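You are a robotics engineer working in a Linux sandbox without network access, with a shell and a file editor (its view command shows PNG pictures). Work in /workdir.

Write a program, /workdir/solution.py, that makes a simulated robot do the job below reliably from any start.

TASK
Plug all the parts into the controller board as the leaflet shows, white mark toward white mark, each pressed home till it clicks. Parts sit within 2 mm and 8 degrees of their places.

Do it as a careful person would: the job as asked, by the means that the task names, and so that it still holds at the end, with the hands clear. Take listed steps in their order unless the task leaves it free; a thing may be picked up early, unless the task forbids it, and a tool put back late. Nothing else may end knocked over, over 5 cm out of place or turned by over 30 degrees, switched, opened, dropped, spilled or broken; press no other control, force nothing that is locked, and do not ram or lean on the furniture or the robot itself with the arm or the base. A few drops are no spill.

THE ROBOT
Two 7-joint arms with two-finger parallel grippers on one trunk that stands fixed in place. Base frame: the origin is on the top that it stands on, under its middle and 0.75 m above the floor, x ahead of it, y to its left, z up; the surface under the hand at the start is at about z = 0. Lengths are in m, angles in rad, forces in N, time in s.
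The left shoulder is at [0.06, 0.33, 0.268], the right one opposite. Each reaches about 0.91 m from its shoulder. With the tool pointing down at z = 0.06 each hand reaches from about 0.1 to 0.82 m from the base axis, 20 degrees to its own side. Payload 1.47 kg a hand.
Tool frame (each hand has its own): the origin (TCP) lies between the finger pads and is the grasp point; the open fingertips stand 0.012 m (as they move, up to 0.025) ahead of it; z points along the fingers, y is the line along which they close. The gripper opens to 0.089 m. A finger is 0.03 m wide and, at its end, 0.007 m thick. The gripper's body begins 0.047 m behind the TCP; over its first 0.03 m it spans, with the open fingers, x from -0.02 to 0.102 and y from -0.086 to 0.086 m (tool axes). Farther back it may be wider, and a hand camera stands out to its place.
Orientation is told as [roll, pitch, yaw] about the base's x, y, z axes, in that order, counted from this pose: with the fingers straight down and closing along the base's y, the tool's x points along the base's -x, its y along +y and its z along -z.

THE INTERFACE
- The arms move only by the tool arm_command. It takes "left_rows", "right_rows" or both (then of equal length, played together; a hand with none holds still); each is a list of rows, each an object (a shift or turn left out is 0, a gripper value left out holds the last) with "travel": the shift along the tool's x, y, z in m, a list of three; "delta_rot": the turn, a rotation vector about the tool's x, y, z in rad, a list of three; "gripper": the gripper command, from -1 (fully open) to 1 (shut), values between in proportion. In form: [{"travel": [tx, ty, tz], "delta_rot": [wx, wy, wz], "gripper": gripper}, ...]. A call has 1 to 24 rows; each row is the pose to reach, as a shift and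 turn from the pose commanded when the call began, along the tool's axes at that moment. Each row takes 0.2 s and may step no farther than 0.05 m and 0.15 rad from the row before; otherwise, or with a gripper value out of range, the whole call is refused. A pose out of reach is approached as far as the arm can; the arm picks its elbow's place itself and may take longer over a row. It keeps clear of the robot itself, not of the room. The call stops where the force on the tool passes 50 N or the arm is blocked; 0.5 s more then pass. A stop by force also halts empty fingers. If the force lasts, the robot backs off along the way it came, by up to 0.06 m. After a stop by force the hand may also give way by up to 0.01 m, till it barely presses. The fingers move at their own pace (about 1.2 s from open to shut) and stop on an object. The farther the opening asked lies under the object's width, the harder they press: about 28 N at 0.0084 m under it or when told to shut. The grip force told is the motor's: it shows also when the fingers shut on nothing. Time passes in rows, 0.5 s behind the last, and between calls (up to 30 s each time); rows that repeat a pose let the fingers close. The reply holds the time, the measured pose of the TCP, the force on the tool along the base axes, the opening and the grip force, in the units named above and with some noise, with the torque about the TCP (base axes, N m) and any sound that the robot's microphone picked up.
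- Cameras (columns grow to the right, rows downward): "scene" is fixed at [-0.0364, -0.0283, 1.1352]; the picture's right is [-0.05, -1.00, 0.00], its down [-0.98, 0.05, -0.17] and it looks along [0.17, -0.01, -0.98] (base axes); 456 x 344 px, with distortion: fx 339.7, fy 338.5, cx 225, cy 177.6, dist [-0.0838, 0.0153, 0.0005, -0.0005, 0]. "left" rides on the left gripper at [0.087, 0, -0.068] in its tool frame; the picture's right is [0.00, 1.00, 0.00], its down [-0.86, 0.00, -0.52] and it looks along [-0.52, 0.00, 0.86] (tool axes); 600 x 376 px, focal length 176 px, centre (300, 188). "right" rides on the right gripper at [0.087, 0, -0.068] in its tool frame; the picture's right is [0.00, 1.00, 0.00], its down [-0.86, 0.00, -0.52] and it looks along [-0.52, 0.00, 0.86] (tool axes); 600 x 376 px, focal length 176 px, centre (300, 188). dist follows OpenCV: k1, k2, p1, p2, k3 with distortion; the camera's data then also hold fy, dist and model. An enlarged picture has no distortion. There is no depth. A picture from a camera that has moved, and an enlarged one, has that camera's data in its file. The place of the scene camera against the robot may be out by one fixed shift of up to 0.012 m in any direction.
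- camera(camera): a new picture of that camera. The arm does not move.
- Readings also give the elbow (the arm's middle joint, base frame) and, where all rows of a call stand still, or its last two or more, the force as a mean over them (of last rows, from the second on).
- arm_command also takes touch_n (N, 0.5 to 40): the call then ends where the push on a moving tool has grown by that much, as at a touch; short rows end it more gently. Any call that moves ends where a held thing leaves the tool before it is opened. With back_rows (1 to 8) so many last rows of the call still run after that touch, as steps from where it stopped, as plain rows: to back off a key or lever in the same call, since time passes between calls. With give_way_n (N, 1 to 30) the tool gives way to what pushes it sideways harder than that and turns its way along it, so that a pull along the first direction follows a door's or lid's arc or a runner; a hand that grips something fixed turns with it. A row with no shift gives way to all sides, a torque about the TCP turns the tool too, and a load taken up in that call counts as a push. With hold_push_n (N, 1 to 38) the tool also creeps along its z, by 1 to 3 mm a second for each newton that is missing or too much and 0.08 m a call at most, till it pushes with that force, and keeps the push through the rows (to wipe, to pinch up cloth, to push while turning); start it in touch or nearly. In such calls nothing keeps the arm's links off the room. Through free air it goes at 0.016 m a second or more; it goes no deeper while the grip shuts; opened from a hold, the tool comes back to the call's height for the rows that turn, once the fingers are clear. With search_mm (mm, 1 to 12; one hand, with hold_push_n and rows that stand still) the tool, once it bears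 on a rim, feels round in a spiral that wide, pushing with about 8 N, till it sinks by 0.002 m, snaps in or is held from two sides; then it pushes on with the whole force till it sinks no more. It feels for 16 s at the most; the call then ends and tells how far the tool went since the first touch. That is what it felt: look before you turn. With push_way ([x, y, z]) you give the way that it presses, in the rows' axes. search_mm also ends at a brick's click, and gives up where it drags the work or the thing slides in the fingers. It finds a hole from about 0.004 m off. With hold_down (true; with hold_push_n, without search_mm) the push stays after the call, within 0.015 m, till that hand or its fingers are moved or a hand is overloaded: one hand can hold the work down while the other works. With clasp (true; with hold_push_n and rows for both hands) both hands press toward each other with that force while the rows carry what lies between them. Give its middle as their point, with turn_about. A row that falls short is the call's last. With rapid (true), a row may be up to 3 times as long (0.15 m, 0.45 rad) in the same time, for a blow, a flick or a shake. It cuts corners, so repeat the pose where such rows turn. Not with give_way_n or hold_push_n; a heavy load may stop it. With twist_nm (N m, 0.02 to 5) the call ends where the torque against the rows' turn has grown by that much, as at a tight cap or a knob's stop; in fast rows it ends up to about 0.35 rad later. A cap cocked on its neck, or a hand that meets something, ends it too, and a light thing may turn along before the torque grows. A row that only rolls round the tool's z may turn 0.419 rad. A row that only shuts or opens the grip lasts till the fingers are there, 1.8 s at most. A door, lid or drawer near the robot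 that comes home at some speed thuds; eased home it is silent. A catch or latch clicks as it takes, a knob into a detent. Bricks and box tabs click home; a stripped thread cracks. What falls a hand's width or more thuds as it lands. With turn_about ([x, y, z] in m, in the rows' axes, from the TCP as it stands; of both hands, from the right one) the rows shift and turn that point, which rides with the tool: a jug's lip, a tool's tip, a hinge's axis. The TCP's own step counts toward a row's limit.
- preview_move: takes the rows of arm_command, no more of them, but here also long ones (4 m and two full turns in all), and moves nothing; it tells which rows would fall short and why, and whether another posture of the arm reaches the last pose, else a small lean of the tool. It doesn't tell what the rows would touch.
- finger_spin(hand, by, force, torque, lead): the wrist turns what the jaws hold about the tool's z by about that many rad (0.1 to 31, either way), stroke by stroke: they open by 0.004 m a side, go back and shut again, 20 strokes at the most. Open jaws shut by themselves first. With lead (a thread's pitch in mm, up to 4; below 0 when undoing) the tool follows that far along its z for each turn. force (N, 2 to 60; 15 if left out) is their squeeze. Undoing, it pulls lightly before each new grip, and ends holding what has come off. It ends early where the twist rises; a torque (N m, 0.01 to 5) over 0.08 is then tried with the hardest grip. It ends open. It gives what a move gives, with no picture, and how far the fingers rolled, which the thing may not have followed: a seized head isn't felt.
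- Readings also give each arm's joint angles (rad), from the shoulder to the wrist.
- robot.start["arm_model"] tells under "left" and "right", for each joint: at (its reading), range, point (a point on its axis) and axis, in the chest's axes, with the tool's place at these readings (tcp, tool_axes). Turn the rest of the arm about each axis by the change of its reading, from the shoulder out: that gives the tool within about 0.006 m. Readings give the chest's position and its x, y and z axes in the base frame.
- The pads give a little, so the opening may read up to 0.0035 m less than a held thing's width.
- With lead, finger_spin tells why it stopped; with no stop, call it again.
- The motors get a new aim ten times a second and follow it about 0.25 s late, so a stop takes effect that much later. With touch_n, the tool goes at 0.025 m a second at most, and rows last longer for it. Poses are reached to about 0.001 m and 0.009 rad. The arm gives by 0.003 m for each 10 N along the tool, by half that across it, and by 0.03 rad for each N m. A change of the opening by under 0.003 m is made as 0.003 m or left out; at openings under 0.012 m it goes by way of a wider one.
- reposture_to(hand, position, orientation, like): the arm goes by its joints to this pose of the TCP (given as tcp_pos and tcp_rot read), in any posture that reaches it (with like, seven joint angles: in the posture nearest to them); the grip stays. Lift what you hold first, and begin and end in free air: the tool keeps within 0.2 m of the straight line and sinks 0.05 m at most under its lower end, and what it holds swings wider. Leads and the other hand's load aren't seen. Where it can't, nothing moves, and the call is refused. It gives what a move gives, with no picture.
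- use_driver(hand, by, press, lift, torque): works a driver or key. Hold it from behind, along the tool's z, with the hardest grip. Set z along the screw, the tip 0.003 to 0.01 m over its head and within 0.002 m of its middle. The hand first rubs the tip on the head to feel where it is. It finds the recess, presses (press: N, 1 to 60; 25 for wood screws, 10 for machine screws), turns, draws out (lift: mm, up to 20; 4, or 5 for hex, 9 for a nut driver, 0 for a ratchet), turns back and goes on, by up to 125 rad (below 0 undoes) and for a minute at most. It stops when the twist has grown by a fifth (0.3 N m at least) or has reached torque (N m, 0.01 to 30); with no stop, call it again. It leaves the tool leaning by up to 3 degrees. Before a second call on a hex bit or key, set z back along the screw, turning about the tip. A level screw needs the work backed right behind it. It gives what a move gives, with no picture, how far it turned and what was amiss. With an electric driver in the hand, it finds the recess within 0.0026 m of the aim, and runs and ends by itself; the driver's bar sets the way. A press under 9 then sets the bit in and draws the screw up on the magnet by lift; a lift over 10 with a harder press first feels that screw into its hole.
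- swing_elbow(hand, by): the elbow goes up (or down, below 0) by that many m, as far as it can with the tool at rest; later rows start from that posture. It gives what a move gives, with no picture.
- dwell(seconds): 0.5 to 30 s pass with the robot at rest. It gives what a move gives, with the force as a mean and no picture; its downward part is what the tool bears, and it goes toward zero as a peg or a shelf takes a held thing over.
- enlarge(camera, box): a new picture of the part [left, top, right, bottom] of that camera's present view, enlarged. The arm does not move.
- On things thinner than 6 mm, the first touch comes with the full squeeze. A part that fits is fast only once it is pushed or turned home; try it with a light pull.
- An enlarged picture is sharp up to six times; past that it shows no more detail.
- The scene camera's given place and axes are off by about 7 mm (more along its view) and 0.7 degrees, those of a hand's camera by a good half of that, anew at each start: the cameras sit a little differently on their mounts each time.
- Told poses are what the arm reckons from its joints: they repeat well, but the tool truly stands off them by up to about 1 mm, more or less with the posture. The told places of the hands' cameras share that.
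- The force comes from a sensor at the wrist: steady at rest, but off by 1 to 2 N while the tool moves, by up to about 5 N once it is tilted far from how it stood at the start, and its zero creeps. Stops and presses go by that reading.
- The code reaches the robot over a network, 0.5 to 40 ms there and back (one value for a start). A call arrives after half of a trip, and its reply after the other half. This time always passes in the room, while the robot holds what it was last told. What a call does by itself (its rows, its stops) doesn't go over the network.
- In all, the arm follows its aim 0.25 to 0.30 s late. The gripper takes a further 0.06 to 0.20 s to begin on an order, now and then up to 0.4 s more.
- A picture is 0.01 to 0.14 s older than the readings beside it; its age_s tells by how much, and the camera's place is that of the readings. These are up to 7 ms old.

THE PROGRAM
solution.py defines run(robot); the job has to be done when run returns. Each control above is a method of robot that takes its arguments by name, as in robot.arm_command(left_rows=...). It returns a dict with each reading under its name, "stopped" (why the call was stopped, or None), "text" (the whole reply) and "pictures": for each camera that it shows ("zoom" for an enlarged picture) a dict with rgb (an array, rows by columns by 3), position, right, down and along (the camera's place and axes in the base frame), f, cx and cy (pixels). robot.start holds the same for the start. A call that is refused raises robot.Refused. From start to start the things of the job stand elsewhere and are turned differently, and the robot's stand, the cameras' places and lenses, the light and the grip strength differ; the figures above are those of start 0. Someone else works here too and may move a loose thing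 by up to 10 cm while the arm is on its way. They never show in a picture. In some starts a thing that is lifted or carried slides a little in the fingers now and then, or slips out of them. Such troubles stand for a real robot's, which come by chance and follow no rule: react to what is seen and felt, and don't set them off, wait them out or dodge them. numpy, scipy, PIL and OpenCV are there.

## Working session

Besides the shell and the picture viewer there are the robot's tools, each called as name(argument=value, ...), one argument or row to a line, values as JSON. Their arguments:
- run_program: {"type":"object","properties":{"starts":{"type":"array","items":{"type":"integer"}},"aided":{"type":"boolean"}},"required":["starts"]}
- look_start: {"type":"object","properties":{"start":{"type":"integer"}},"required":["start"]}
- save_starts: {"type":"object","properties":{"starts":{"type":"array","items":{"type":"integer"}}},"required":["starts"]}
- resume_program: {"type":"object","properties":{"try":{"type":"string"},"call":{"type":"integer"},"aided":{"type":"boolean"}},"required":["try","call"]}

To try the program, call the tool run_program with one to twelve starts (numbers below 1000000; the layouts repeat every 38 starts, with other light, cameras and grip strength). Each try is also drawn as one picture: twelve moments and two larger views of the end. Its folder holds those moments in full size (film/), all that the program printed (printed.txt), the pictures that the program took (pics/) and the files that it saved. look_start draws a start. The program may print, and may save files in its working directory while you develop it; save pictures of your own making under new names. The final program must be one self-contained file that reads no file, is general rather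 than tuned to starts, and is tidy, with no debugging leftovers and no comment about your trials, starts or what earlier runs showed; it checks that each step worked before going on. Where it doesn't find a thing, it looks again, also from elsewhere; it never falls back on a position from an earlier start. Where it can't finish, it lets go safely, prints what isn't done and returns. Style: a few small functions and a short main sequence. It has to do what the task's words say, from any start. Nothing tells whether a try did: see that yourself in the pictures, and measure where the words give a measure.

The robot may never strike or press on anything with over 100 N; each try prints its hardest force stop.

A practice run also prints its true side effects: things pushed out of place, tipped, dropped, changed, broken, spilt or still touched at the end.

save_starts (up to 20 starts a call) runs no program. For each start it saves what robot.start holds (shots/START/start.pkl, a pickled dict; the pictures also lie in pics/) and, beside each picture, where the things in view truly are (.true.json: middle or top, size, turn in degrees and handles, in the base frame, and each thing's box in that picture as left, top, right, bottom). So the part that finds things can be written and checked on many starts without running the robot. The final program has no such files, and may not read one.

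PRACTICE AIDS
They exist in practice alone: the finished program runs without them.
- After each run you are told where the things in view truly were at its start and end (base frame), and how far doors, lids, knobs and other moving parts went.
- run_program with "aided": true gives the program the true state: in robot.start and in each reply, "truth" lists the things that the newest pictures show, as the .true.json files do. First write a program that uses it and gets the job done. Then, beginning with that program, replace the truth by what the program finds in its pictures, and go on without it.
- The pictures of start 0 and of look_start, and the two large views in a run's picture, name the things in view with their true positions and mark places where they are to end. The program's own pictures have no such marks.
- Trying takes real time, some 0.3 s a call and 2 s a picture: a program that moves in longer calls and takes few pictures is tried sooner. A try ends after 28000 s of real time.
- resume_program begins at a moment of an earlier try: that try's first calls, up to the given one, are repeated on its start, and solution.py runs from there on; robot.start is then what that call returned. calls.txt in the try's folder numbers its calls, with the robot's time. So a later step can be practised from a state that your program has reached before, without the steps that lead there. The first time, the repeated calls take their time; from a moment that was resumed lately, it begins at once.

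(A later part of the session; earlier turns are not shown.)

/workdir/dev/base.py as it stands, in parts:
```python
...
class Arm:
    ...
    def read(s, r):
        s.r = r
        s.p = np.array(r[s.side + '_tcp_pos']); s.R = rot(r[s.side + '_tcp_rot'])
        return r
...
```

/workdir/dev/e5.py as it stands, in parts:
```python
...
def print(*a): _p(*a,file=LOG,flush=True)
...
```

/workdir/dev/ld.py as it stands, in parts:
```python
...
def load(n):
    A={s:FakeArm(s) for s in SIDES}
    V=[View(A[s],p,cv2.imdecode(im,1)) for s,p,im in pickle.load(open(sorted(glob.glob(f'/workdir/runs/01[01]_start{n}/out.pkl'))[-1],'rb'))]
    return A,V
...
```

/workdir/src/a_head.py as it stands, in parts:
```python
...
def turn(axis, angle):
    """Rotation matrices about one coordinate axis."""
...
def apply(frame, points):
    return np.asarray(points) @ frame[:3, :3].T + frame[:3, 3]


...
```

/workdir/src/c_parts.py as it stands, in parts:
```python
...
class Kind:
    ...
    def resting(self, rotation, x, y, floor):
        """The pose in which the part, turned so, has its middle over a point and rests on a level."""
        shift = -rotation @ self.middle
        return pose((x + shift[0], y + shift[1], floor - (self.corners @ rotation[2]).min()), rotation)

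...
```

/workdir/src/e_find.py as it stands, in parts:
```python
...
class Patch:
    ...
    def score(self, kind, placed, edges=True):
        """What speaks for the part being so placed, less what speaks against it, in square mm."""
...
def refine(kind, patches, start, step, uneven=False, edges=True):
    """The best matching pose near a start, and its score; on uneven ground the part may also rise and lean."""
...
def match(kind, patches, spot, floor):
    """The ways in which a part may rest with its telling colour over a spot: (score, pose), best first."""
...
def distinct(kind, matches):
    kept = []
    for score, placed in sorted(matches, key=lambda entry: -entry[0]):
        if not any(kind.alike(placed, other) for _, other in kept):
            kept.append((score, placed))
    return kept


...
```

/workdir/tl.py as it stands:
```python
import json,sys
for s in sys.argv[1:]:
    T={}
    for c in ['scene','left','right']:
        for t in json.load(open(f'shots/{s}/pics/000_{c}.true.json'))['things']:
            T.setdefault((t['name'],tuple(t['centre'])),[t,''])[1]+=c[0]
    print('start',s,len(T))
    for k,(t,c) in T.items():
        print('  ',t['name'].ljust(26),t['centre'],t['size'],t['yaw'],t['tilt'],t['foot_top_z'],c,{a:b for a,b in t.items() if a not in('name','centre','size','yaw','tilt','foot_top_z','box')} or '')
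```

```bash
cd /workdir; cat src/d_view.py src/e_find.py
```

```text
# ---------------------------------------------------------------- pictures and the board

class View:
    """A hand camera's picture; the camera's told place is corrected by the arm's calibration."""

    def __init__(self, arm, picture, rgb):
        self.arm, self.rgb, self.focal = arm, rgb, picture['f']
        self.centre = np.array([picture['cx'], picture['cy']]) - 0.5
        axes = Rotation.from_matrix(np.array([picture[name] for name in ('right', 'down', 'along')]).T)
        self.told = pose(picture['position'], axes.as_matrix())

    def camera(self):
        return self.told @ self.arm.mount

    def project(self, points):
        seen = apply(np.linalg.inv(self.camera()), points)
        return seen[..., :2] / np.maximum(seen[..., 2:], 0.01) * self.focal + self.centre

    def hit(self, pixels, height):
        """Where the rays of these pixels meet a level plane."""
        camera = self.camera()
        rays = (pixels - self.centre) / self.focal @ camera[:3, :2].T + camera[:3, 2]
        return camera[:3, 3] + rays * (height - camera[2, 3]) / np.minimum(rays[..., 2:], -0.01)

    def sample(self, points):
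        """The colours seen at a sheet of points; black outside the picture and behind the open gripper."""
        pixels = self.project(points).astype(np.float32)
        rgb = cv2.remap(cv2.GaussianBlur(self.rgb, (0, 0), 0.7), pixels, None, cv2.INTER_LINEAR)
        aside, down = np.abs(pixels[..., 0] - self.centre[0]) / self.focal, (pixels[..., 1] - self.centre[1]) / self.focal
        rgb[(down > 0.72) | (down > 0.12) & (aside > 0.26) & (aside < 0.38 + down)] = 0
        return rgb


MARKS = MM * np.array([(x, y, 0) for x, row in (
    (70.1, (110, 60, 5)), (6.2, (110, 60, 10)), (10.4, (-55, -110)), (-43.7, (110, 60)), (-45.3, (-22,)),
    (-97.4, (80,)), (-90.8, (-25, -95))) for y in row])
BOARD_SIZE, BOARD_TOP = np.array([0.22, 0.31]), 0.017


def find_marks(view, slack):
    """The pixels at the middles of white patches that measure 10 x 4 mm, give or take a share."""
    scale = view.focal / (view.camera()[2, 3] - BOARD_TOP)
    kernel = np.ones((int(0.006 * scale) * 2 + 1,) * 2, np.uint8)
    bright = cv2.morphologyEx(cv2.GaussianBlur(view.rgb, (0, 0), 0.7).min(2), cv2.MORPH_TOPHAT, kernel)
    peak = cv2.dilate(bright, np.ones((int(0.0012 * scale) * 2 + 3,) * 2, np.uint8))
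    _, labels, stats, _ = cv2.connectedComponentsWithStats(((bright > peak // 2) & (peak > 35)).astype(np.uint8))
    found = []
    for label, (left, top, width, height, area) in enumerate(stats):
        if area > 16 and max(width, height) < 0.025 * scale:
            pixels = np.argwhere(labels[top:top + height, left:left + width] == label)[:, ::-1] + (left, top)
            points = view.hit(pixels, BOARD_TOP)
            short, long = np.sqrt(12 * np.abs(np.linalg.eigvalsh(np.cov(points[:, :2].T))))
            if abs(short / 0.0046 - 1) < 0.12 + slack and abs(long / 0.0104 - 1) < slack:
                found.append(view.project(points.mean(0)))
    return np.array(found).reshape(-1, 2)


def match_marks(view, pixels, board):
    """Pair the found pixels with those of the board's marks that their sockets don't hide."""
    gaps = np.linalg.norm(view.hit(pixels, board[2, 3])[:, None] - apply(board, MARKS), axis=2)
    camera = apply(np.linalg.inv(board), view.camera()[:3, 3])
    found, marks = np.nonzero((gaps < 0.004) & (camera[0] < MARKS[:, 0] + 0.15 * camera[2]))
    return view, pixels[found], MARKS[marks]


def find_board(view, pixels):
    """The board's pose that puts the most of its marks on found ones, or None."""
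    seen, marks = view.hit(pixels, BOARD_TOP)[:, :2] @ [1, 1j], MARKS[:, :2] @ [1, 1j]
    a, b, c, d = np.indices((len(seen),) * 2 + (len(marks),) * 2).reshape(4, -1)
    spin = (seen[a] - seen[b]) / (marks[c] - marks[d] + 1e-9)
    likely = (c < d) & (np.abs(marks[c] - marks[d]) > 0.07) & (np.abs(np.abs(spin) - 1) < 0.12)
    spin, middle = spin[likely], (seen[a] - spin * marks[c])[likely]
    counts = [np.clip(1 - (np.abs(seen[:, None] - m - s * marks).min(0) / 0.003) ** 2, 0, 1).sum()
              for s, m in zip(spin, middle)]
    if max(counts, default=0) < 5.2:
        return None
    spin, middle, camera = spin[np.argmax(counts)], middle[np.argmax(counts)], view.camera()[:3, 3]
    return pose(camera + ((middle.real, middle.imag, BOARD_TOP) - camera) / abs(spin), turn(2, np.angle(spin)))


def nudged(frame, change):
    """A pose shifted by three values and turned about the vertical by a fourth."""
    return pose(frame[:3, 3] + change[:3], turn(2, change[3]) @ frame[:3, :3])


def mark_errors(matches, board):
    return np.concatenate([(view.hit(pixels, board[2, 3]) - apply(board, marks))[:, :2].ravel()
                           for view, pixels, marks in matches]) / (0.2 * MM)


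def calibrate(arm, views):
    """Fit the camera's mount and the board's pose to the marks in several views; tell how many took part."""
    def errors(values):
        arm.mount = pose(values[:3], Rotation.from_rotvec(values[3:6]).as_matrix())
        arm.board = nudged(board, (*values[6:8], 0, values[8]))
        return np.r_[mark_errors(matches, arm.board), values[:3] / 0.008, values[3:6] / 0.015]

    board, values = raised(arm.board, BOARD_TOP - arm.board[2, 3]), np.zeros(9)
    for slack in (0.2, 0.1):
        sightings = [(view, find_marks(view, slack)) for view in views]
        matches = [match_marks(view, pixels, seen) for view, pixels in sightings
                   if (seen := find_board(view, pixels)) is not None]
        if len(matches) < 3:
            break
        values = least_squares(errors, values, loss='soft_l1', x_scale=0.001).x
        errors(values)
    return len(matches)


# ---------------------------------------------------------------- telling colours

def ramp(value, zero, one):
    return np.clip((value - zero) / (one - zero), 0, 1)


def disc(radius):
    return cv2.getStructuringElement(cv2.MORPH_ELLIPSE, (2 * radius + 1,) * 2)


def white_balance(view, board):
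    """The camera's colour cast, taken from the grey tray on both sides of the board."""
    spots = grid(np.r_[-0.1:0.1:0.004], np.r_[-0.35:-0.17:0.004, 0.17:0.35:0.004], [-0.012])[:, :, 0]
    rgb = view.sample(apply(board, spots))
    grey = np.median(rgb[rgb.any(2)], axis=0)
    return grey / grey.mean()


def read_colours(rgb, grain):
    """How much each point of a flat picture looks like each colour, like the tray and like the table (0 to 1)."""
    hue, saturation, value = cv2.split(cv2.cvtColor(rgb, cv2.COLOR_RGB2HSV))
    tinted, shown = ramp(saturation, 0.07, 0.15), value > 0
    as_tray = np.where(shown, value * (1 + 0.38 * tinted), np.median(value[shown]) if shown.any() else 0.5)
    coarse = cv2.resize(np.uint8(150 * as_tray), None, fx=grain / 0.005, fy=grain / 0.005, interpolation=cv2.INTER_AREA)
    light = np.maximum(cv2.resize(cv2.medianBlur(coarse, 25), value.shape[::-1]) / np.float32(150), 0.15)
    bright, glaring = value / light, np.clip(0.95 / light, 1.06, 1.25)
    vivid = ramp(saturation, 0.1, 0.2) * ramp(saturation * bright, 0.04, 0.09)
    looks = {name: vivid * ramp(np.abs((hue - own + 180) % 360 - 180), 19, 9) for name, own in HUES.items()}
    looks['green'] *= np.maximum(ramp(saturation * bright, 0.25, 0.36), ramp(saturation, 0.4, 0.52))
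    looks['white'] = ramp(saturation, 0.18, 0.08) * ramp(bright, (1 + glaring) / 2, glaring)
    looks['black'] = ramp(bright, 0.85, 0.55) * ramp(saturation * bright, 0.09, 0.04)
    looks['tray'] = (1 - tinted) * ramp(bright, 0.55, 0.85) * (1 - looks['white'])
    looks['table'] = tinted * ramp(np.abs(hue - 142), 40, 25) * ramp(bright, 0.2, 0.35) * (1 - looks['green'])
    for name, channel, operation in ('mark', rgb.min(2), cv2.MORPH_TOPHAT), ('hole', value, cv2.MORPH_BLACKHAT):
        looks[name] = ramp(cv2.morphologyEx(channel / light, operation, disc(int(0.0045 / grain))), 0.05, 0.25)
    return {name: share * shown for name, share in looks.items()} | {'shown': shown}


def colour_scores(looks):
    """What a point adds to a match if the part shows this or that of COLOURS there."""
    white, black, tray, table = (looks[name] for name in ('white', 'black', 'tray', 'table'))
    coloured, plain = np.max([looks[name] for name in HUES], axis=0), 0.3 * white - 0.7 * (tray + table)
    return np.stack([0 * white, *(1.4 * looks[name] - 0.4 * coloured + plain for name in HUES),
                     black - 0.6 * coloured - 0.7 * table - 0.35 * tray,
                     0.7 * white + 0.2 * black - 0.6 * coloured - 0.7 * table - 0.1 * tray,
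                     *(coloured + plain + 2.6 * looks[name] - 0.8 for name in ('mark', 'hole'))]).astype(np.float32)


def edge_scores(rgb, grain):
    """What an outline adds to a match where it passes between two rows, and between two columns."""
    smooth = np.sqrt(cv2.GaussianBlur(rgb, (0, 0), max(0.3 * MM / grain, 0.6)))
    steps = np.array([np.abs(np.roll(smooth, -1, axis) - smooth).max(2) for axis in (0, 1)]) * MM / grain
    shown = cv2.erode(np.uint8(rgb.any(2)), disc(3))
    return (steps / (np.hypot(*steps) + 0.05) - 0.2) * shown * 4 * MM / grain


# ---------------------------------------------------------------- matching shapes to pictures

def sheet(corner, shape, grain):
    """A level grid of points, rows along x and columns along y."""
    return corner + grain * grid(np.arange(shape[0]), np.arange(shape[1]), [0])[:, :, 0]


def flatten(view, corner, shape, grain):
    """A view laid flat on a level sheet, freed of its colour cast."""
    return (view.sample(sheet(corner, shape, grain)) / view.arm.cast / 255).astype(np.float32)


class Patch:
    """What one view shows round a point, laid flat at that point's height."""

    def __init__(self, view, point, grain, radius=0.056):
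        self.eye, self.grain, self.corner = view.camera()[:3, 3], grain, point - (radius, radius, 0)
        self.shape = (int(2 * radius / grain),) * 2
        rgb = flatten(view, self.corner, self.shape, grain)
        self.areas, self.edges = colour_scores(read_colours(rgb, grain)), edge_scores(rgb, grain)
        self.weight = (grain / MM) ** 2 * (self.eye[2] - point[2]) / np.linalg.norm(self.eye - point)

    def draw(self, kind, placed):
        """The number of the face that the part, so placed, shows at each point of a window, and that window."""
        rays = apply(placed, kind.corners) - self.eye
        flat = (self.eye + rays * (self.corner[2] - self.eye[2]) / rays[:, 2:] - self.corner)[:, :2] / self.grain
        low, high = np.clip([flat.min(0) - 2, flat.max(0) + 3], [[0], [1]], [[self.shape[0] - 1], [self.shape[0]]]).astype(int)
        canvas, flat = np.zeros(high - low, np.uint8), ((flat - low)[:, ::-1] * 16).astype(np.int32)
        eye = (self.eye - placed[:3, 3]) @ placed[:3, :3]
        facing = ((eye - kind.corners[kind.ends[:-1]]) * kind.normals).sum(1) >= 0
        for face in np.argsort(-np.abs(kind.levels - eye[2]), kind='stable'):
            if facing[face]:
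                outline = cv2.convexHull(flat[kind.ends[face]:kind.ends[face + 1]])
                cv2.fillConvexPoly(canvas, outline, int(face) + 1, shift=4)
        return canvas, (slice(None), slice(low[0], high[0]), slice(low[1], high[1]))

    def score(self, kind, placed, edges=True):
        """What speaks for the part being so placed, less what speaks against it, in square mm."""
        canvas, window = self.draw(kind, placed)
        total = np.take_along_axis(self.areas[window], kind.colours[canvas][None], 0).sum()
        if edges:
            across, along = self.edges[window]
            total += across[:-1][canvas[1:] != canvas[:-1]].sum() + along[:, :-1][canvas[:, 1:] != canvas[:, :-1]].sum()
        return self.weight * total - 30 * (placed[2, 2] < -0.7)


def refine(kind, patches, start, step, uneven=False, edges=True):
    """The best matching pose near a start, and its score; on uneven ground the part may also rise and lean."""
    middle = apply(start, kind.middle)

    def moved(values):
        x, y, yaw, z, *lean = np.r_[values, np.zeros(3)][:6] * MM
        return (pose(middle + (x, y, z), Rotation.from_rotvec(50 * np.r_[lean, yaw]).as_matrix()) @ pose(-middle) @ start)

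    def cost(values):
        return 0.6 * (values[3:] ** 2).sum() - np.mean([patch.score(kind, moved(values), edges) for patch in patches])

    count = 6 if uneven else 3
    found = minimize(cost, np.zeros(count), method='Nelder-Mead', options={
        'initial_simplex': np.vstack([np.zeros(count), step * np.eye(count)]), 'xatol': step / 10, 'fatol': 10})
    return -found.fun, moved(found.x)


def match(kind, patches, spot, floor):
    """The ways in which a part may rest with its telling colour over a spot: (score, pose), best first."""
    def best_turns(rest, pivot, over, count):
        rotations = turn(2, np.arange(24) * np.pi / 12) @ rest
        guesses = [kind.resting(rotation, *(over - rotation @ (pivot - kind.middle))[:2], floor) for rotation in rotations]
        return distinct(kind, [(sum(patch.score(kind, guess, False) for patch in patches), guess) for guess in guesses])[:count]

    rough = []
    for rest in kind.rests:
        _, centred = refine(kind, patches, best_turns(rest, kind.spot, spot, 1)[0][1], 4, edges=False)
        rough += [refine(kind, patches, guess, 2, edges=False)
                  for _, guess in best_turns(rest, kind.spot, apply(centred, kind.spot), 3)]
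    return distinct(kind, [refine(kind, patches, placed, 1.5) for _, placed in sorted(rough, key=lambda entry: -entry[0])[:7]])


def distinct(kind, matches):
    kept = []
    for score, placed in sorted(matches, key=lambda entry: -entry[0]):
        if not any(kind.alike(placed, other) for _, other in kept):
            kept.append((score, placed))
    return kept


# ---------------------------------------------------------------- the map of the table

CORNER, CELLS = np.array([-0.15, -1.0, 0]), (1000, 2000)
TRAY_SIZE, TRAY_FLOOR, TRAY_RIM = np.array([0.277, 0.84]), 0.005, 0.009
HOLDERS = [(0, -0.2155), (-0.0845, -0.3645)]
ROBOT_FEET = [((0.06, 0.33), 0.06, 0.34), ((0.06, -0.33), 0.06, 0.34), ((-0.03, 0), 0.06, 0.34), ((0.03, 0), 0.045, 0.11)]


def cells(points):
    """The map's row and column under each point."""
    index = np.clip(np.rint((points[..., :2] - CORNER[:2]) / MM).astype(int), 0, np.subtract(CELLS, 1))
    return index[..., 0], index[..., 1]


def stamp(heights, points, height):
    """Raise the map to a height within the outline of some points."""
    outline = cv2.convexHull(np.c_[cells(points)[::-1]].astype(np.int32))
    left, top, width, depth = cv2.boundingRect(outline)
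    window = heights[top:top + depth, left:left + width]
    np.maximum(window, cv2.fillConvexPoly(np.zeros_like(window), outline - (left, top), height), out=window)


def rectangle(frame, size, middle=(0, 0)):
    return apply(frame, np.c_[middle + np.array([(1, 1), (1, -1), (-1, -1), (-1, 1)]) * size / 2, np.zeros(4)])


def find_tray(table, board):
    """The pose at which the tray's outline has the table's colour just outside it and not just inside."""
    def outline(size):
        corners = rectangle(np.eye(4), size)
        return np.linspace(corners, np.roll(corners, 1, axis=0), 60).reshape(-1, 3)

    def contrast(frame):
        return table[cells(apply(frame, outer))].mean() - table[cells(apply(frame, inner))].mean()

    outer, inner, tray = outline(TRAY_SIZE + 0.006), outline(TRAY_SIZE - 0.006), board
    for step, count in ((0.004, 6), (0.001, 3)):
        steps = step * np.arange(-count, count + 1)
        tray = max((nudged(tray, (x, y, 0, 2 * yaw)) for x, y, yaw in product(steps, repeat=3)), key=contrast)
    return tray


def overview(view, height):
    """The colours that a view shows at each second cell of the map."""
    return read_colours(flatten(view, CORNER + height * UP, np.array(CELLS) // 2, 2 * MM), 2 * MM)


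def map_ground(views, board):
    """The heights of all that is no part and not the board, and where table or tray lie open."""
    table = np.float32([cv2.resize(cv2.blur(overview(view, 0.004)['table'], (3, 3)), CELLS[::-1]) for view in views])
    tray = find_tray(table.mean(0), board)
    heights = np.zeros(CELLS, np.float32)
    stamp(heights, rectangle(tray, TRAY_SIZE + 0.002), TRAY_RIM)
    level = cv2.morphologyEx(np.uint8(table.max(0) > 0.6), cv2.MORPH_OPEN, disc(4)) | (heights > 0)
    labels = cv2.connectedComponents(level)[1]
    level = cv2.morphologyEx(np.uint8(labels == labels[cells(tray[:3, 3])]), cv2.MORPH_CLOSE, disc(28))
    heights[cv2.erode(np.uint8(heights > 0), np.ones((15, 15), np.uint8)) > 0] = TRAY_FLOOR
    for holder in HOLDERS:
        stamp(heights, rectangle(tray, (0.013, 0.037), holder), 0.017)
    # What else stands on the table is taken for a steep slope that goes on rising away from the robot.
    standing = cv2.fillConvexPoly(np.zeros_like(level), cv2.convexHull(cv2.findNonZero(level)), 1) > level
    standing = cv2.morphologyEx(np.uint8(standing), cv2.MORPH_OPEN, disc(12))
    depth = cv2.distanceTransform(standing, cv2.DIST_L2, 3)
    far = cells(tray[:3, 3])[0]
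    depth[far:] = np.maximum.accumulate(standing[far:]).cumsum(0)
    heights = np.maximum(heights, np.minimum(2 * MM * depth + 0.01 * (depth > 0), 0.28))
    for middle, radius, height in ROBOT_FEET:
        stamp(heights, middle + radius * turn(2, np.arange(24) * np.pi / 12)[:, :2, 0], height)
    return heights, (level > 0) & (heights < 0.02)


def colour_spots(views, colours, allowed):
    """The middles of the blobs of some colours, where no view shows bare ground; steep views count most."""
    points = sheet(CORNER + 0.012 * UP, np.array(CELLS) // 2, 2 * MM)
    shares, total, bare = dict.fromkeys(colours, 0), 1e-6, 0
    for view in views:
        looks, rays = overview(view, 0.012), view.camera()[:3, 3] - points
        weight = looks['shown'] * (rays[..., 2] / np.linalg.norm(rays, axis=2)) ** 4
        shares = {colour: share + weight * looks[colour] for colour, share in shares.items()}
        total, bare = total + weight, np.maximum(bare, cv2.erode(looks['table'] + looks['tray'], disc(1)))
    for colour, share in shares.items():
        blobs = cv2.GaussianBlur(share / total * (1 - 0.7 * bare), (0, 0), 3)
        peaks = np.argwhere((blobs == cv2.dilate(blobs, disc(9))) & (blobs > 0.12) & allowed[::2, ::2])
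        for peak in sorted(peaks, key=lambda peak: -blobs[tuple(peak)])[:6]:
            near = tuple(np.clip(peak + grid(*[np.arange(-12, 13)] * 2).reshape(-1, 2), 0, np.subtract(blobs.shape, 1)).T)
            yield colour, np.average(points[near], 0, np.maximum(blobs[near] - blobs[tuple(peak)] / 2, 0))


class Part:
    """A part as last seen; its margin tells by how much that pose matched better than any other."""

    def __init__(self, kind, placed, margin):
        self.kind, self.pose, self.margin = kind, placed, margin

    def middle(self):
        return apply(self.pose, self.kind.middle)

    def corners(self):
        return apply(self.pose, self.kind.corners)


class Bench:
    """The map of what stands on the table, with the board and the parts as last seen."""

    def __init__(self, views, board):
        self.ground, self.level = map_ground(views, board)
        self.board, self.loose, self.seated = board, [], {}

    def heights(self, without=None, parts=True):
        heights = self.ground.copy()
        stamp(heights, rectangle(self.board, BOARD_SIZE), BOARD_TOP)
        for kind, x, y in SOCKETS:
            size, top = ((0.017, 0.017), 0.036) if kind is KNOB else (kind.size[:2] + 0.005, 0.028 if kind in FUSES else 0.025)
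            stamp(heights, rectangle(self.board, size, (x * MM, y * MM)), top)
        for part in [*self.loose, *self.seated.values()] if parts else []:
            if part is not without:
                stamp(heights, part.corners(), part.corners()[:, 2].max())
        return heights

    def ground_under(self, kind, placed):
        """The heights under the middle nine tenths of a part."""
        spots = kind.middle + 0.45 * kind.size * grid(*[np.linspace(-1, 1, 15)] * 3).reshape(-1, 3)
        return self.heights(parts=False)[cells(apply(placed, spots))]

    def identify(self, kind, patches, spot):
        """The part of this kind that the patches show best near a spot, and its score."""
        floor = min(np.percentile(self.ground_under(kind, pose(spot)), 30), 0.025)
        matches = match(kind, patches, spot, floor)
        if len(patches) > 1 and np.abs(self.ground_under(kind, matches[0][1]) - floor).max() > MM:
            matches = distinct(kind, matches + [refine(kind, patches, placed, 2, True) for _, placed in matches[:4]])
        return matches[0][0], Part(kind, matches[0][1], matches[0][0] - matches[1][0])

    def missing(self):
        kinds = [socket.kind for socket in SOCKETS]
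        for part in [*self.loose, *self.seated.values()]:
            kinds.remove(part.kind)
        return kinds

    def seek(self, views):
        """Add those of the missing parts that two or more of the views show and none denies."""
        allowed = self.level & (self.heights() - self.ground < 0.002)
        kinds, found = list(dict.fromkeys(self.missing())), []
        for colour, spot in colour_spots(views, {kind.colour for kind in kinds}, allowed):
            clear = [view for view in views if view.sample(sheet(spot - (0.01, 0.01, 0), (2, 2), 0.02)).any(2).all()]
            clear.sort(key=lambda view: np.linalg.norm(view.camera()[:3, 3] - spot))
            patches = [Patch(view, spot, 0.7 * MM) for view in clear[:3]]
            for kind in kinds if len(patches) > 1 else []:
                if kind.colour == colour:
                    score, part = self.identify(kind, patches, spot)
                    part.each = np.array([patch.score(kind, part.pose) / kind.area for patch in patches])
                    found.append((score, part))
        taken = [*self.loose, *self.seated.values()]
        for score, part in sorted(found, key=lambda entry: -entry[0]):
            free = all(np.linalg.norm((part.middle() - other.middle())[:2]) > 0.024 for other in taken)
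            if free and score > 0.5 * part.kind.area and part.each.min() > -0.1:
                taken.append(part)
                if part.kind in self.missing():
                    self.loose.append(part)
        return found
```

```bash
cd /workdir; cat dev/ld.py dev/t_seek.py dev/s1.py
```

```text
import glob,pickle,sys,json,time
for f in sorted(glob.glob('/workdir/src/[a-e]_*.py')): exec(compile(open(f).read(),f,'exec'))
np.set_printoptions(precision=2,suppress=True,linewidth=170)
class FakeArm:
    def __init__(s,side): s.side,s.mount,s.board=side,np.eye(4),None
def load(n):
    A={s:FakeArm(s) for s in SIDES}
    V=[View(A[s],p,cv2.imdecode(im,1)) for s,p,im in pickle.load(open(sorted(glob.glob(f'/workdir/runs/01[01]_start{n}/out.pkl'))[-1],'rb'))]
    return A,V
def truth(n):
    T={}
    for c in ['scene','left','right']:
        for t in json.load(open(f'/workdir/shots/{n}/pics/000_{c}.true.json'))['things']: T[(t['name'],tuple(t['centre']))]=t
    return list(T.values())
def save(im,n='a'): cv2.imwrite(f'/tmp/{n}.png',np.ascontiguousarray(im[...,::-1]) if im.ndim==3 else im)
def cal(n,pr=False):
    A,V=load(n)
    for k,s in enumerate(SIDES):
        W=V[5*k:5*k+5]; A[s].board=find_board(W[0],find_marks(W[0],.2)); c=calibrate(A[s],W)
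        if pr:
            M=[match_marks(v,find_marks(v,.08),A[s].board) for v in W]
            print(n,s,c,[len(m[1]) for m in M],np.array([np.abs(mark_errors([m],A[s].board)).mean()*.2 for m in M if len(m[1])]),A[s].mount[:3,3]*1000,rotvec(A[s].mount[:3,:3])*1000,A[s].board[:2,3]*1000,round(np.degrees(rotvec(A[s].board[:3,:3])[2]),2))
    return A,[V[i] for i in (0,4,5,9)]
def warp(v,P):
    uv=v.project(P).astype('f4'); return cv2.remap(v.rgb,uv[...,0],uv[...,1],cv2.INTER_LINEAR)
NAMES={'plug-in relay':RELAY,'smoothing capacitor':CAPACITOR,'two-way terminal plug':PLUGS[0],'three-way terminal plug':PLUGS[1],'four-way terminal plug':PLUGS[2],'yellow plug-in fuse':FUSES[0],'red plug-in fuse':FUSES[1],'motor driver module':DRIVER,'processor module':PROCESSOR,'plug-in buzzer':BUZZER,'display module':DISPLAY,'orange pointer knob':KNOB}
def desc(p):
    T=p.pose; up=T[2,2]>.7; d=T[:3,0] if up else T[:3,2]
    return f"{p.kind.name[:9]:9} {(p.middle()*1e3).round(1)} tilt {np.degrees(np.arccos(np.clip(T[2,2],-1,1))):.0f} dir {np.degrees(np.arctan2(d[1],d[0])):.0f} up {'xyz'[np.abs(T[2,:3]).argmax()]} m {p.margin:.0f}"
def overlay(v,p,r=.04,g=.0004):
    m=p.middle(); P=Patch(v,m,g,r); im=v.sample(sheet(P.corner,P.shape,g)).copy(); c=np.zeros(P.shape,'u1'); d,w=P.draw(p.kind,p.pose); c[w[1:]]=d
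    e=(c!=np.roll(c,1,0))|(c!=np.roll(c,1,1)); im[e]=im[e]//2+(127,0,127); return im[::-1,::-1]
exec(open('dev/ld.py').read())
D={}
for n in map(int,sys.argv[1:]):
    A,V=cal(n); B=A['right'].board
    for a in A.values(): a.cast=white_balance([v for v in V if v.arm is a][0],B)
    t=time.time(); b=Bench(V,B); f=b.seek(V); print('START',n,round(time.time()-t),len(f),[k.name for k in b.missing()])
    T=[t for t in truth(n) if t['name'] in NAMES]; o=[]
    for s,p in sorted(f,key=lambda e:-e[0]):
        t=min(T,key=lambda t:np.linalg.norm(t['centre']-p.middle())); e=(p.middle()-t['centre'])*1e3
        if p in b.loose:
            bad=NAMES[t['name']] is not p.kind or np.linalg.norm(e)>3 or p.margin<15 or s/p.kind.area<.8 or t['tilt'] not in (0,88,90,94)
            if bad or len(sys.argv)==2: print(' ',desc(p),p.each,'|',(e.round(1),t['yaw'],t['tilt']) if np.linalg.norm(e)<20 else '')
            o.append(overlay(min(V,key=lambda v:np.linalg.norm(v.camera()[:3,3]-p.middle())),p,.035))
    print('  others',[(p.kind.name,(p.middle()[:2]*1e3).round(),p.each) for s,p in f if s>.45*p.kind.area and all(np.linalg.norm(p.middle()-q.middle())>.03 for q in b.loose)][:4])
    o+=[0*o[0]]*(18-len(o)); D[n]=np.vstack([np.hstack(o[:9]),np.hstack(o[9:])])
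    pickle.dump((b.ground,b.level,b.board,[(list(NAMES.values()).index(p.kind),p.pose) for p in b.loose]),open(f'/tmp/bench{n}.pkl','wb'))
save(np.vstack(list(D.values())[:3]),f"s{sys.argv[1]}")
if len(D)>3: save(np.vstack(list(D.values())[3:]),'b')
import pickle
LOG=open('log.txt','w')
def log(*a): print(*a,file=LOG,flush=True)
class Arm:
    def __init__(s,robot,side): s.robot,s.side,s.mount=robot,side,np.eye(4)
    def go(s,T):
        q=inverse(s.side,T); m=np.minimum(q-JOINT_LOW,JOINT_HIGH-q)
        q=q[(q[:,2]**2+q[:,4]**2+0.2*q[:,0]**2+4*(np.maximum(0.6-m,0)**2).sum(1)).argmin()]
        r=s.robot.reposture_to(hand=s.side,position=T[:3,3].tolist(),orientation=Rotation.from_matrix(T[:3,:3]@DOWN).as_euler('xyz').tolist(),like=q.tolist())
        log(s.side,r['time_s'],q.round(2),r['stopped']); s.robot.dwell(seconds=0.7)
    def look(s,zoom,rows):
        w,h=600//zoom,376//zoom
        tiles=[[s.robot.enlarge(camera=s.side,box=[c*w,r*h,c*w+w,r*h+h])['pictures']['zoom'] for c in range(zoom)] for r in range(rows)]
        whole=s.robot.camera(camera=s.side)['pictures'][s.side]['rgb']
        def even(t,r,c):
            g=whole[r*h:r*h+h,c*w:c*w+w].mean((0,1))/t.mean((0,1)); log(g.round(2)); return np.clip(t*g,0,255).astype('u1')
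        rgb=np.vstack([np.hstack([even(t['rgb'],r,c) for c,t in enumerate(row)]) for r,row in enumerate(tiles)])
        OUT.append((s.side,{k:v for k,v in tiles[0][0].items() if k!='rgb'},cv2.imencode('.png',rgb)[1]))
        return View(s,tiles[0][0],rgb)
OUT=[]
def run(robot):
    A=[Arm(robot,s) for s in SIDES]; board=None
    def park(a): a.go(viewpoint((0.1,0.66*SIDES[a.side],0.42),1.3*SIDES[a.side],0))
    try:
      park(A[1])
      for a in A:
        g=SIDES[a.side]
        a.go(viewpoint((0.33,0.1 if board is None else board[1,3]-0.1,0.45),0,0.33)); v=a.look(4,3); m=find_marks(v); b=find_board(v,m); log(len(m),b)
        board=b if b is not None else board
        for c,yaw,pitch in (((-0.12,0,0.18),0,0),((-0.08,-0.07*g,0.19),1.57*g,0.1),((-0.08,0.07*g,0.19),-1.57*g,0.1)):
            try: a.go(viewpoint(apply(board,c),yaw,pitch)); a.look(2,2)
            except Exception as e: log('fail',e)
        a.go(viewpoint((0.33,board[1,3]+0.4*g,0.45),0,0.33)); a.look(4,3)
        if g>0: park(a)
    finally: pickle.dump(OUT,open('out.pkl','wb'))
```

```bash
cd /workdir; cat > /tmp/p.py <<'E'
import re
s=open('src/e_find.py').read()
old=s[s.index("def match(kind"):s.index("def distinct")]
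new='''def match(kind, patches, spot, floor):
    """The ways in which a part may rest with its telling colour over a spot: (score, pose), best first."""
    def spun(rest, over, count):
        rotations = turn(2, np.arange(count) * 2 * np.pi / count) @ rest
        return [kind.resting(rotation, *(over - rotation @ (kind.spot - kind.middle))[:2], floor) for rotation in rotations]

    def best_turns(rest, over):
        scores = [(sum(patch.score(kind, guess, False) for patch in patches), guess) for guess in spun(rest, over, 24)]
        return [guess for _, guess in distinct(kind, scores)]

    rough = []
    for rest in kind.rests:
        _, centred = refine(kind, patches, best_turns(rest, spot)[0], 4, edges=False)
        rough += [refine(kind, patches, guess, 2, edges=False) for guess in best_turns(rest, apply(centred, kind.spot))[:3]]
    fine = distinct(kind, [refine(kind, patches, placed, 1.5) for _, placed in sorted(rough, key=lambda entry: -entry[0])[:6]])
    return distinct(kind, fine + [refine(kind, patches, spun(placed[:3, :3], apply(placed, kind.spot), 2)[1], 2)
                                  for _, placed in fine[:2]])


'''
open('src/e_find.py','w').write(s.replace(old,new))
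E
python /tmp/p.py; export OMP_NUM_THREADS=1; (python dev/t_seek.py 10 19 1 > /tmp/o1 &  python dev/t_seek.py 28 30 7 > /tmp/o2; wait); cat /tmp/o1 /tmp/o2
```

```text
START 10 26 44 ['red fuse']
  display   [161.9 166.9   8.8] tilt 0 dir 41 up z m 802 [2.31 1.77 1.77] | 
  others [('red fuse', array([ 141., -176.]), array([0.18, 1.85, 1.79])), ('motor driver', array([ 146., -179.]), array([0.93, 1.51, 1.48]))]
START 19 26 43 ['2-way plug']
  yellow fu [ 435.7 -135.1    6.4] tilt 95 dir 5 up x m 400 [2.96 2.69 2.54] | (array([-1.3, -0.1, -0.6]), 95.0, 96)
  red fuse  [ 165.2 -464.1    9.3] tilt 90 dir -5 up x m 222 [1.99 2.49 1.22] | 
  knob      [ 187.5 -394.    14. ] tilt 0 dir -153 up z m 112 [1.87 1.91 1.77] | 
  others [('2-way plug', array([433., 163.]), array([2.22, 2.08, 1.61])), ('3-way plug', array([430., 162.]), array([1.62, 1.58, 1.46])), ('4-way plug', array([431., 166.]), array([1.03, 1.02, 0.72]))]
START 1 26 47 []
  capacitor [ 142.2 -450.2   10.9] tilt 90 dir 143 up x m 9 [1.26 1.27 1.18] | 
  others []
START 28 25 44 []
  red fuse  [ 207.3 -522.     9.9] tilt 93 dir -21 up x m 263 [2.59 2.57 1.89] | (array([ 1.3, -0. , -1.1]), 68.0, 93)
  knob      [ 119.5 -496.3    9. ] tilt 0 dir -110 up z m 79 [1.48 1.88 1.6 ] | 
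  others []
START 30 25 43 []
  yellow fu [ 487.5 -218.7    7.4] tilt 100 dir 33 up x m 235 [2.52 2.29 1.95] | (array([-0.5,  1.3, -1.6]), 122.0, 103)
  capacitor [ 303.1 -550.2   15.9] tilt 90 dir 11 up x m 1 [1.5  1.39 1.42] | (array([ 0.1,  0.8, -0.1]), -79.0, 90)
  capacitor [ 403.3 -374.7   15.9] tilt 90 dir 1 up x m 11 [1.45 1.4  1.06] | (array([-0.7,  1.3, -0.1]), 91.0, 90)
  knob      [397.7 140.   14. ] tilt 0 dir 13 up z m 126 [1.77 1.78 1.66] | 
  others []
START 7 26 47 []
  display   [ 158.5 -110.4    8.8] tilt 0 dir 129 up z m 615 [2.27 1.33 1.74] | (array([-0.5,  1.6, -1.2]), 39.0, 7)
  knob      [443.3 212.1  14. ] tilt 0 dir -100 up z m 86 [1.59 1.44 1.94] | 
  others []
```

```bash
cd /workdir; python - <<'E'
import pickle,numpy as np
for n in (0,1,5,17,33,38,39):
    s=pickle.load(open(f'shots/{n}/start.pkl','rb')); p=s['pictures']['left']
    print(n,p['rgb'].shape,p['f'],p['cx'],p['cy'],np.round(np.array(p['position'])-s['left_tcp_pos'],4),np.round(p['along'],3),[k for k in p if k not in('rgb','f','cx','cy','position','right','down','along')],s['left_tcp_pos'],s['right_tcp_pos'])
print(list(s))
E
python tl.py 0 | head -40; grep -h -i "snap\|pop" runs/00*/printed.txt | cut -c1-400 | head -5; ls runs
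```

```text
0 (376, 600, 3) 175.7 300.0 188.0 [-0.0874  0.0001  0.0677] [ 0.515  0.002 -0.857] ['age_s'] [0.3822, 0.0854, 0.2868] [0.3897, -0.2496, 0.3327]
1 (376, 600, 3) 175.7 300.0 188.0 [-0.0863 -0.0009  0.0673] [ 0.517 -0.    -0.856] ['age_s'] [0.3757, 0.1104, 0.309] [0.373, -0.2734, 0.2965]
5 (376, 600, 3) 175.7 300.0 188.0 [-0.0863 -0.0008  0.0676] [ 0.517 -0.001 -0.856] ['age_s'] [0.41, 0.4841, 0.2899] [0.4625, 0.0166, 0.2794]
17 (376, 600, 3) 175.7 300.0 188.0 [-0.0872 -0.0011  0.0674] [ 0.517  0.002 -0.856] ['age_s'] [0.3898, -0.0348, 0.3276] [0.3767, -0.4888, 0.3073]
33 (376, 600, 3) 175.7 300.0 188.0 [-0.0861 -0.0012  0.0673] [ 0.517  0.001 -0.856] ['age_s'] [0.0686, 0.7305, 0.2909] [0.4608, 0.0433, 0.2465]
38 (376, 600, 3) 175.7 300.0 188.0 [-0.0862  0.0006  0.0677] [ 0.518 -0.    -0.856] ['age_s'] [0.3825, 0.0836, 0.3143] [0.5109, -0.3453, 0.2453]
39 (376, 600, 3) 175.7 300.0 188.0 [-0.087  -0.0009  0.0675] [ 0.516 -0.001 -0.856] ['age_s'] [0.3762, 0.1092, 0.3459] [0.4388, -0.2447, 0.3457]
['stopped', 'text', 'time_s', 'left_tcp_pos', 'left_tcp_rot', 'left_force', 'left_ft_torque', 'left_grip_width', 'left_grip_force', 'left_joint angles', 'left_elbow', 'right_tcp_pos', 'right_tcp_rot', 'right_force', 'right_ft_torque', 'right_grip_width', 'right_grip_force', 'right_joint angles', 'right_elbow', 'chest position', 'chest axes', 'pictures', 'arm_model']
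start 0 16
   plug-in relay              [0.393, 0.216, 0.016] [0.022, 0.028, 0.034] 5.0 90 [0.005, 0.027] slr 
   plug-in relay              [0.282, 0.244, 0.016] [0.022, 0.028, 0.034] 30.0 90 [0.005, 0.027] slr 
   plug-in relay              [0.439, -0.232, 0.016] [0.022, 0.028, 0.034] 134.0 90 [0.005, 0.027] slr 
   smoothing capacitor        [0.386, -0.195, 0.016] [0.022, 0.022, 0.035] 159.0 90 [0.005, 0.027] slr 
   smoothing capacitor        [0.304, -0.344, 0.016] [0.022, 0.022, 0.035] -68.0 90 [0.004, 0.028] slr 
   two-way terminal plug      [0.489, 0.408, 0.008] [0.016, 0.015, 0.024] 18.0 90 [0.0, 0.015] slr 
   three-way terminal plug    [0.252, 0.394, 0.013] [0.024, 0.015, 0.024] 35.0 90 [0.005, 0.02] slr 
   four-way terminal plug     [0.3, -0.238, 0.013] [0.031, 0.015, 0.024] -154.0 90 [0.005, 0.02] slr 
   yellow plug-in fuse        [0.496, -0.115, 0.005] [0.03, 0.01, 0.031] -171.0 88 [-0.001, 0.011] slr 
   red plug-in fuse           [0.203, -0.413, 0.009] [0.03, 0.01, 0.031] -24.0 106 [0.0, 0.019] slr 
   motor driver module        [0.297, 0.514, 0.008] [0.017, 0.023, 0.023] -144.0 94 [-0.001, 0.018] slr 
   motor driver module        [0.357, 0.281, 0.013] [0.017, 0.023, 0.023] -129.0 94 [0.004, 0.023] slr 
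   processor module           [0.061, -0.145, 0.008] [0.053, 0.027, 0.016] -83.0 0 [0.0, 0.016] slr 
   plug-in buzzer             [0.372, -0.305, 0.015] [0.025, 0.025, 0.019] 76.0 0 [0.005, 0.024] slr 
   display module             [0.224, 0.242, 0.014] [0.058, 0.031, 0.018] -117.0 0 [0.005, 0.023] slr 
   orange pointer knob        [0.227, -0.252, 0.014] [0.021, 0.021, 0.018] -179.0 0 [0.005, 0.023] slr 
002_start1
004_start0
005_start0
006_start0
007_start0
008_start0
008_start38
009_start0
010_start19
010_start7
011_start1
011_start10
011_start19
011_start28
011_start30
011_start7
```

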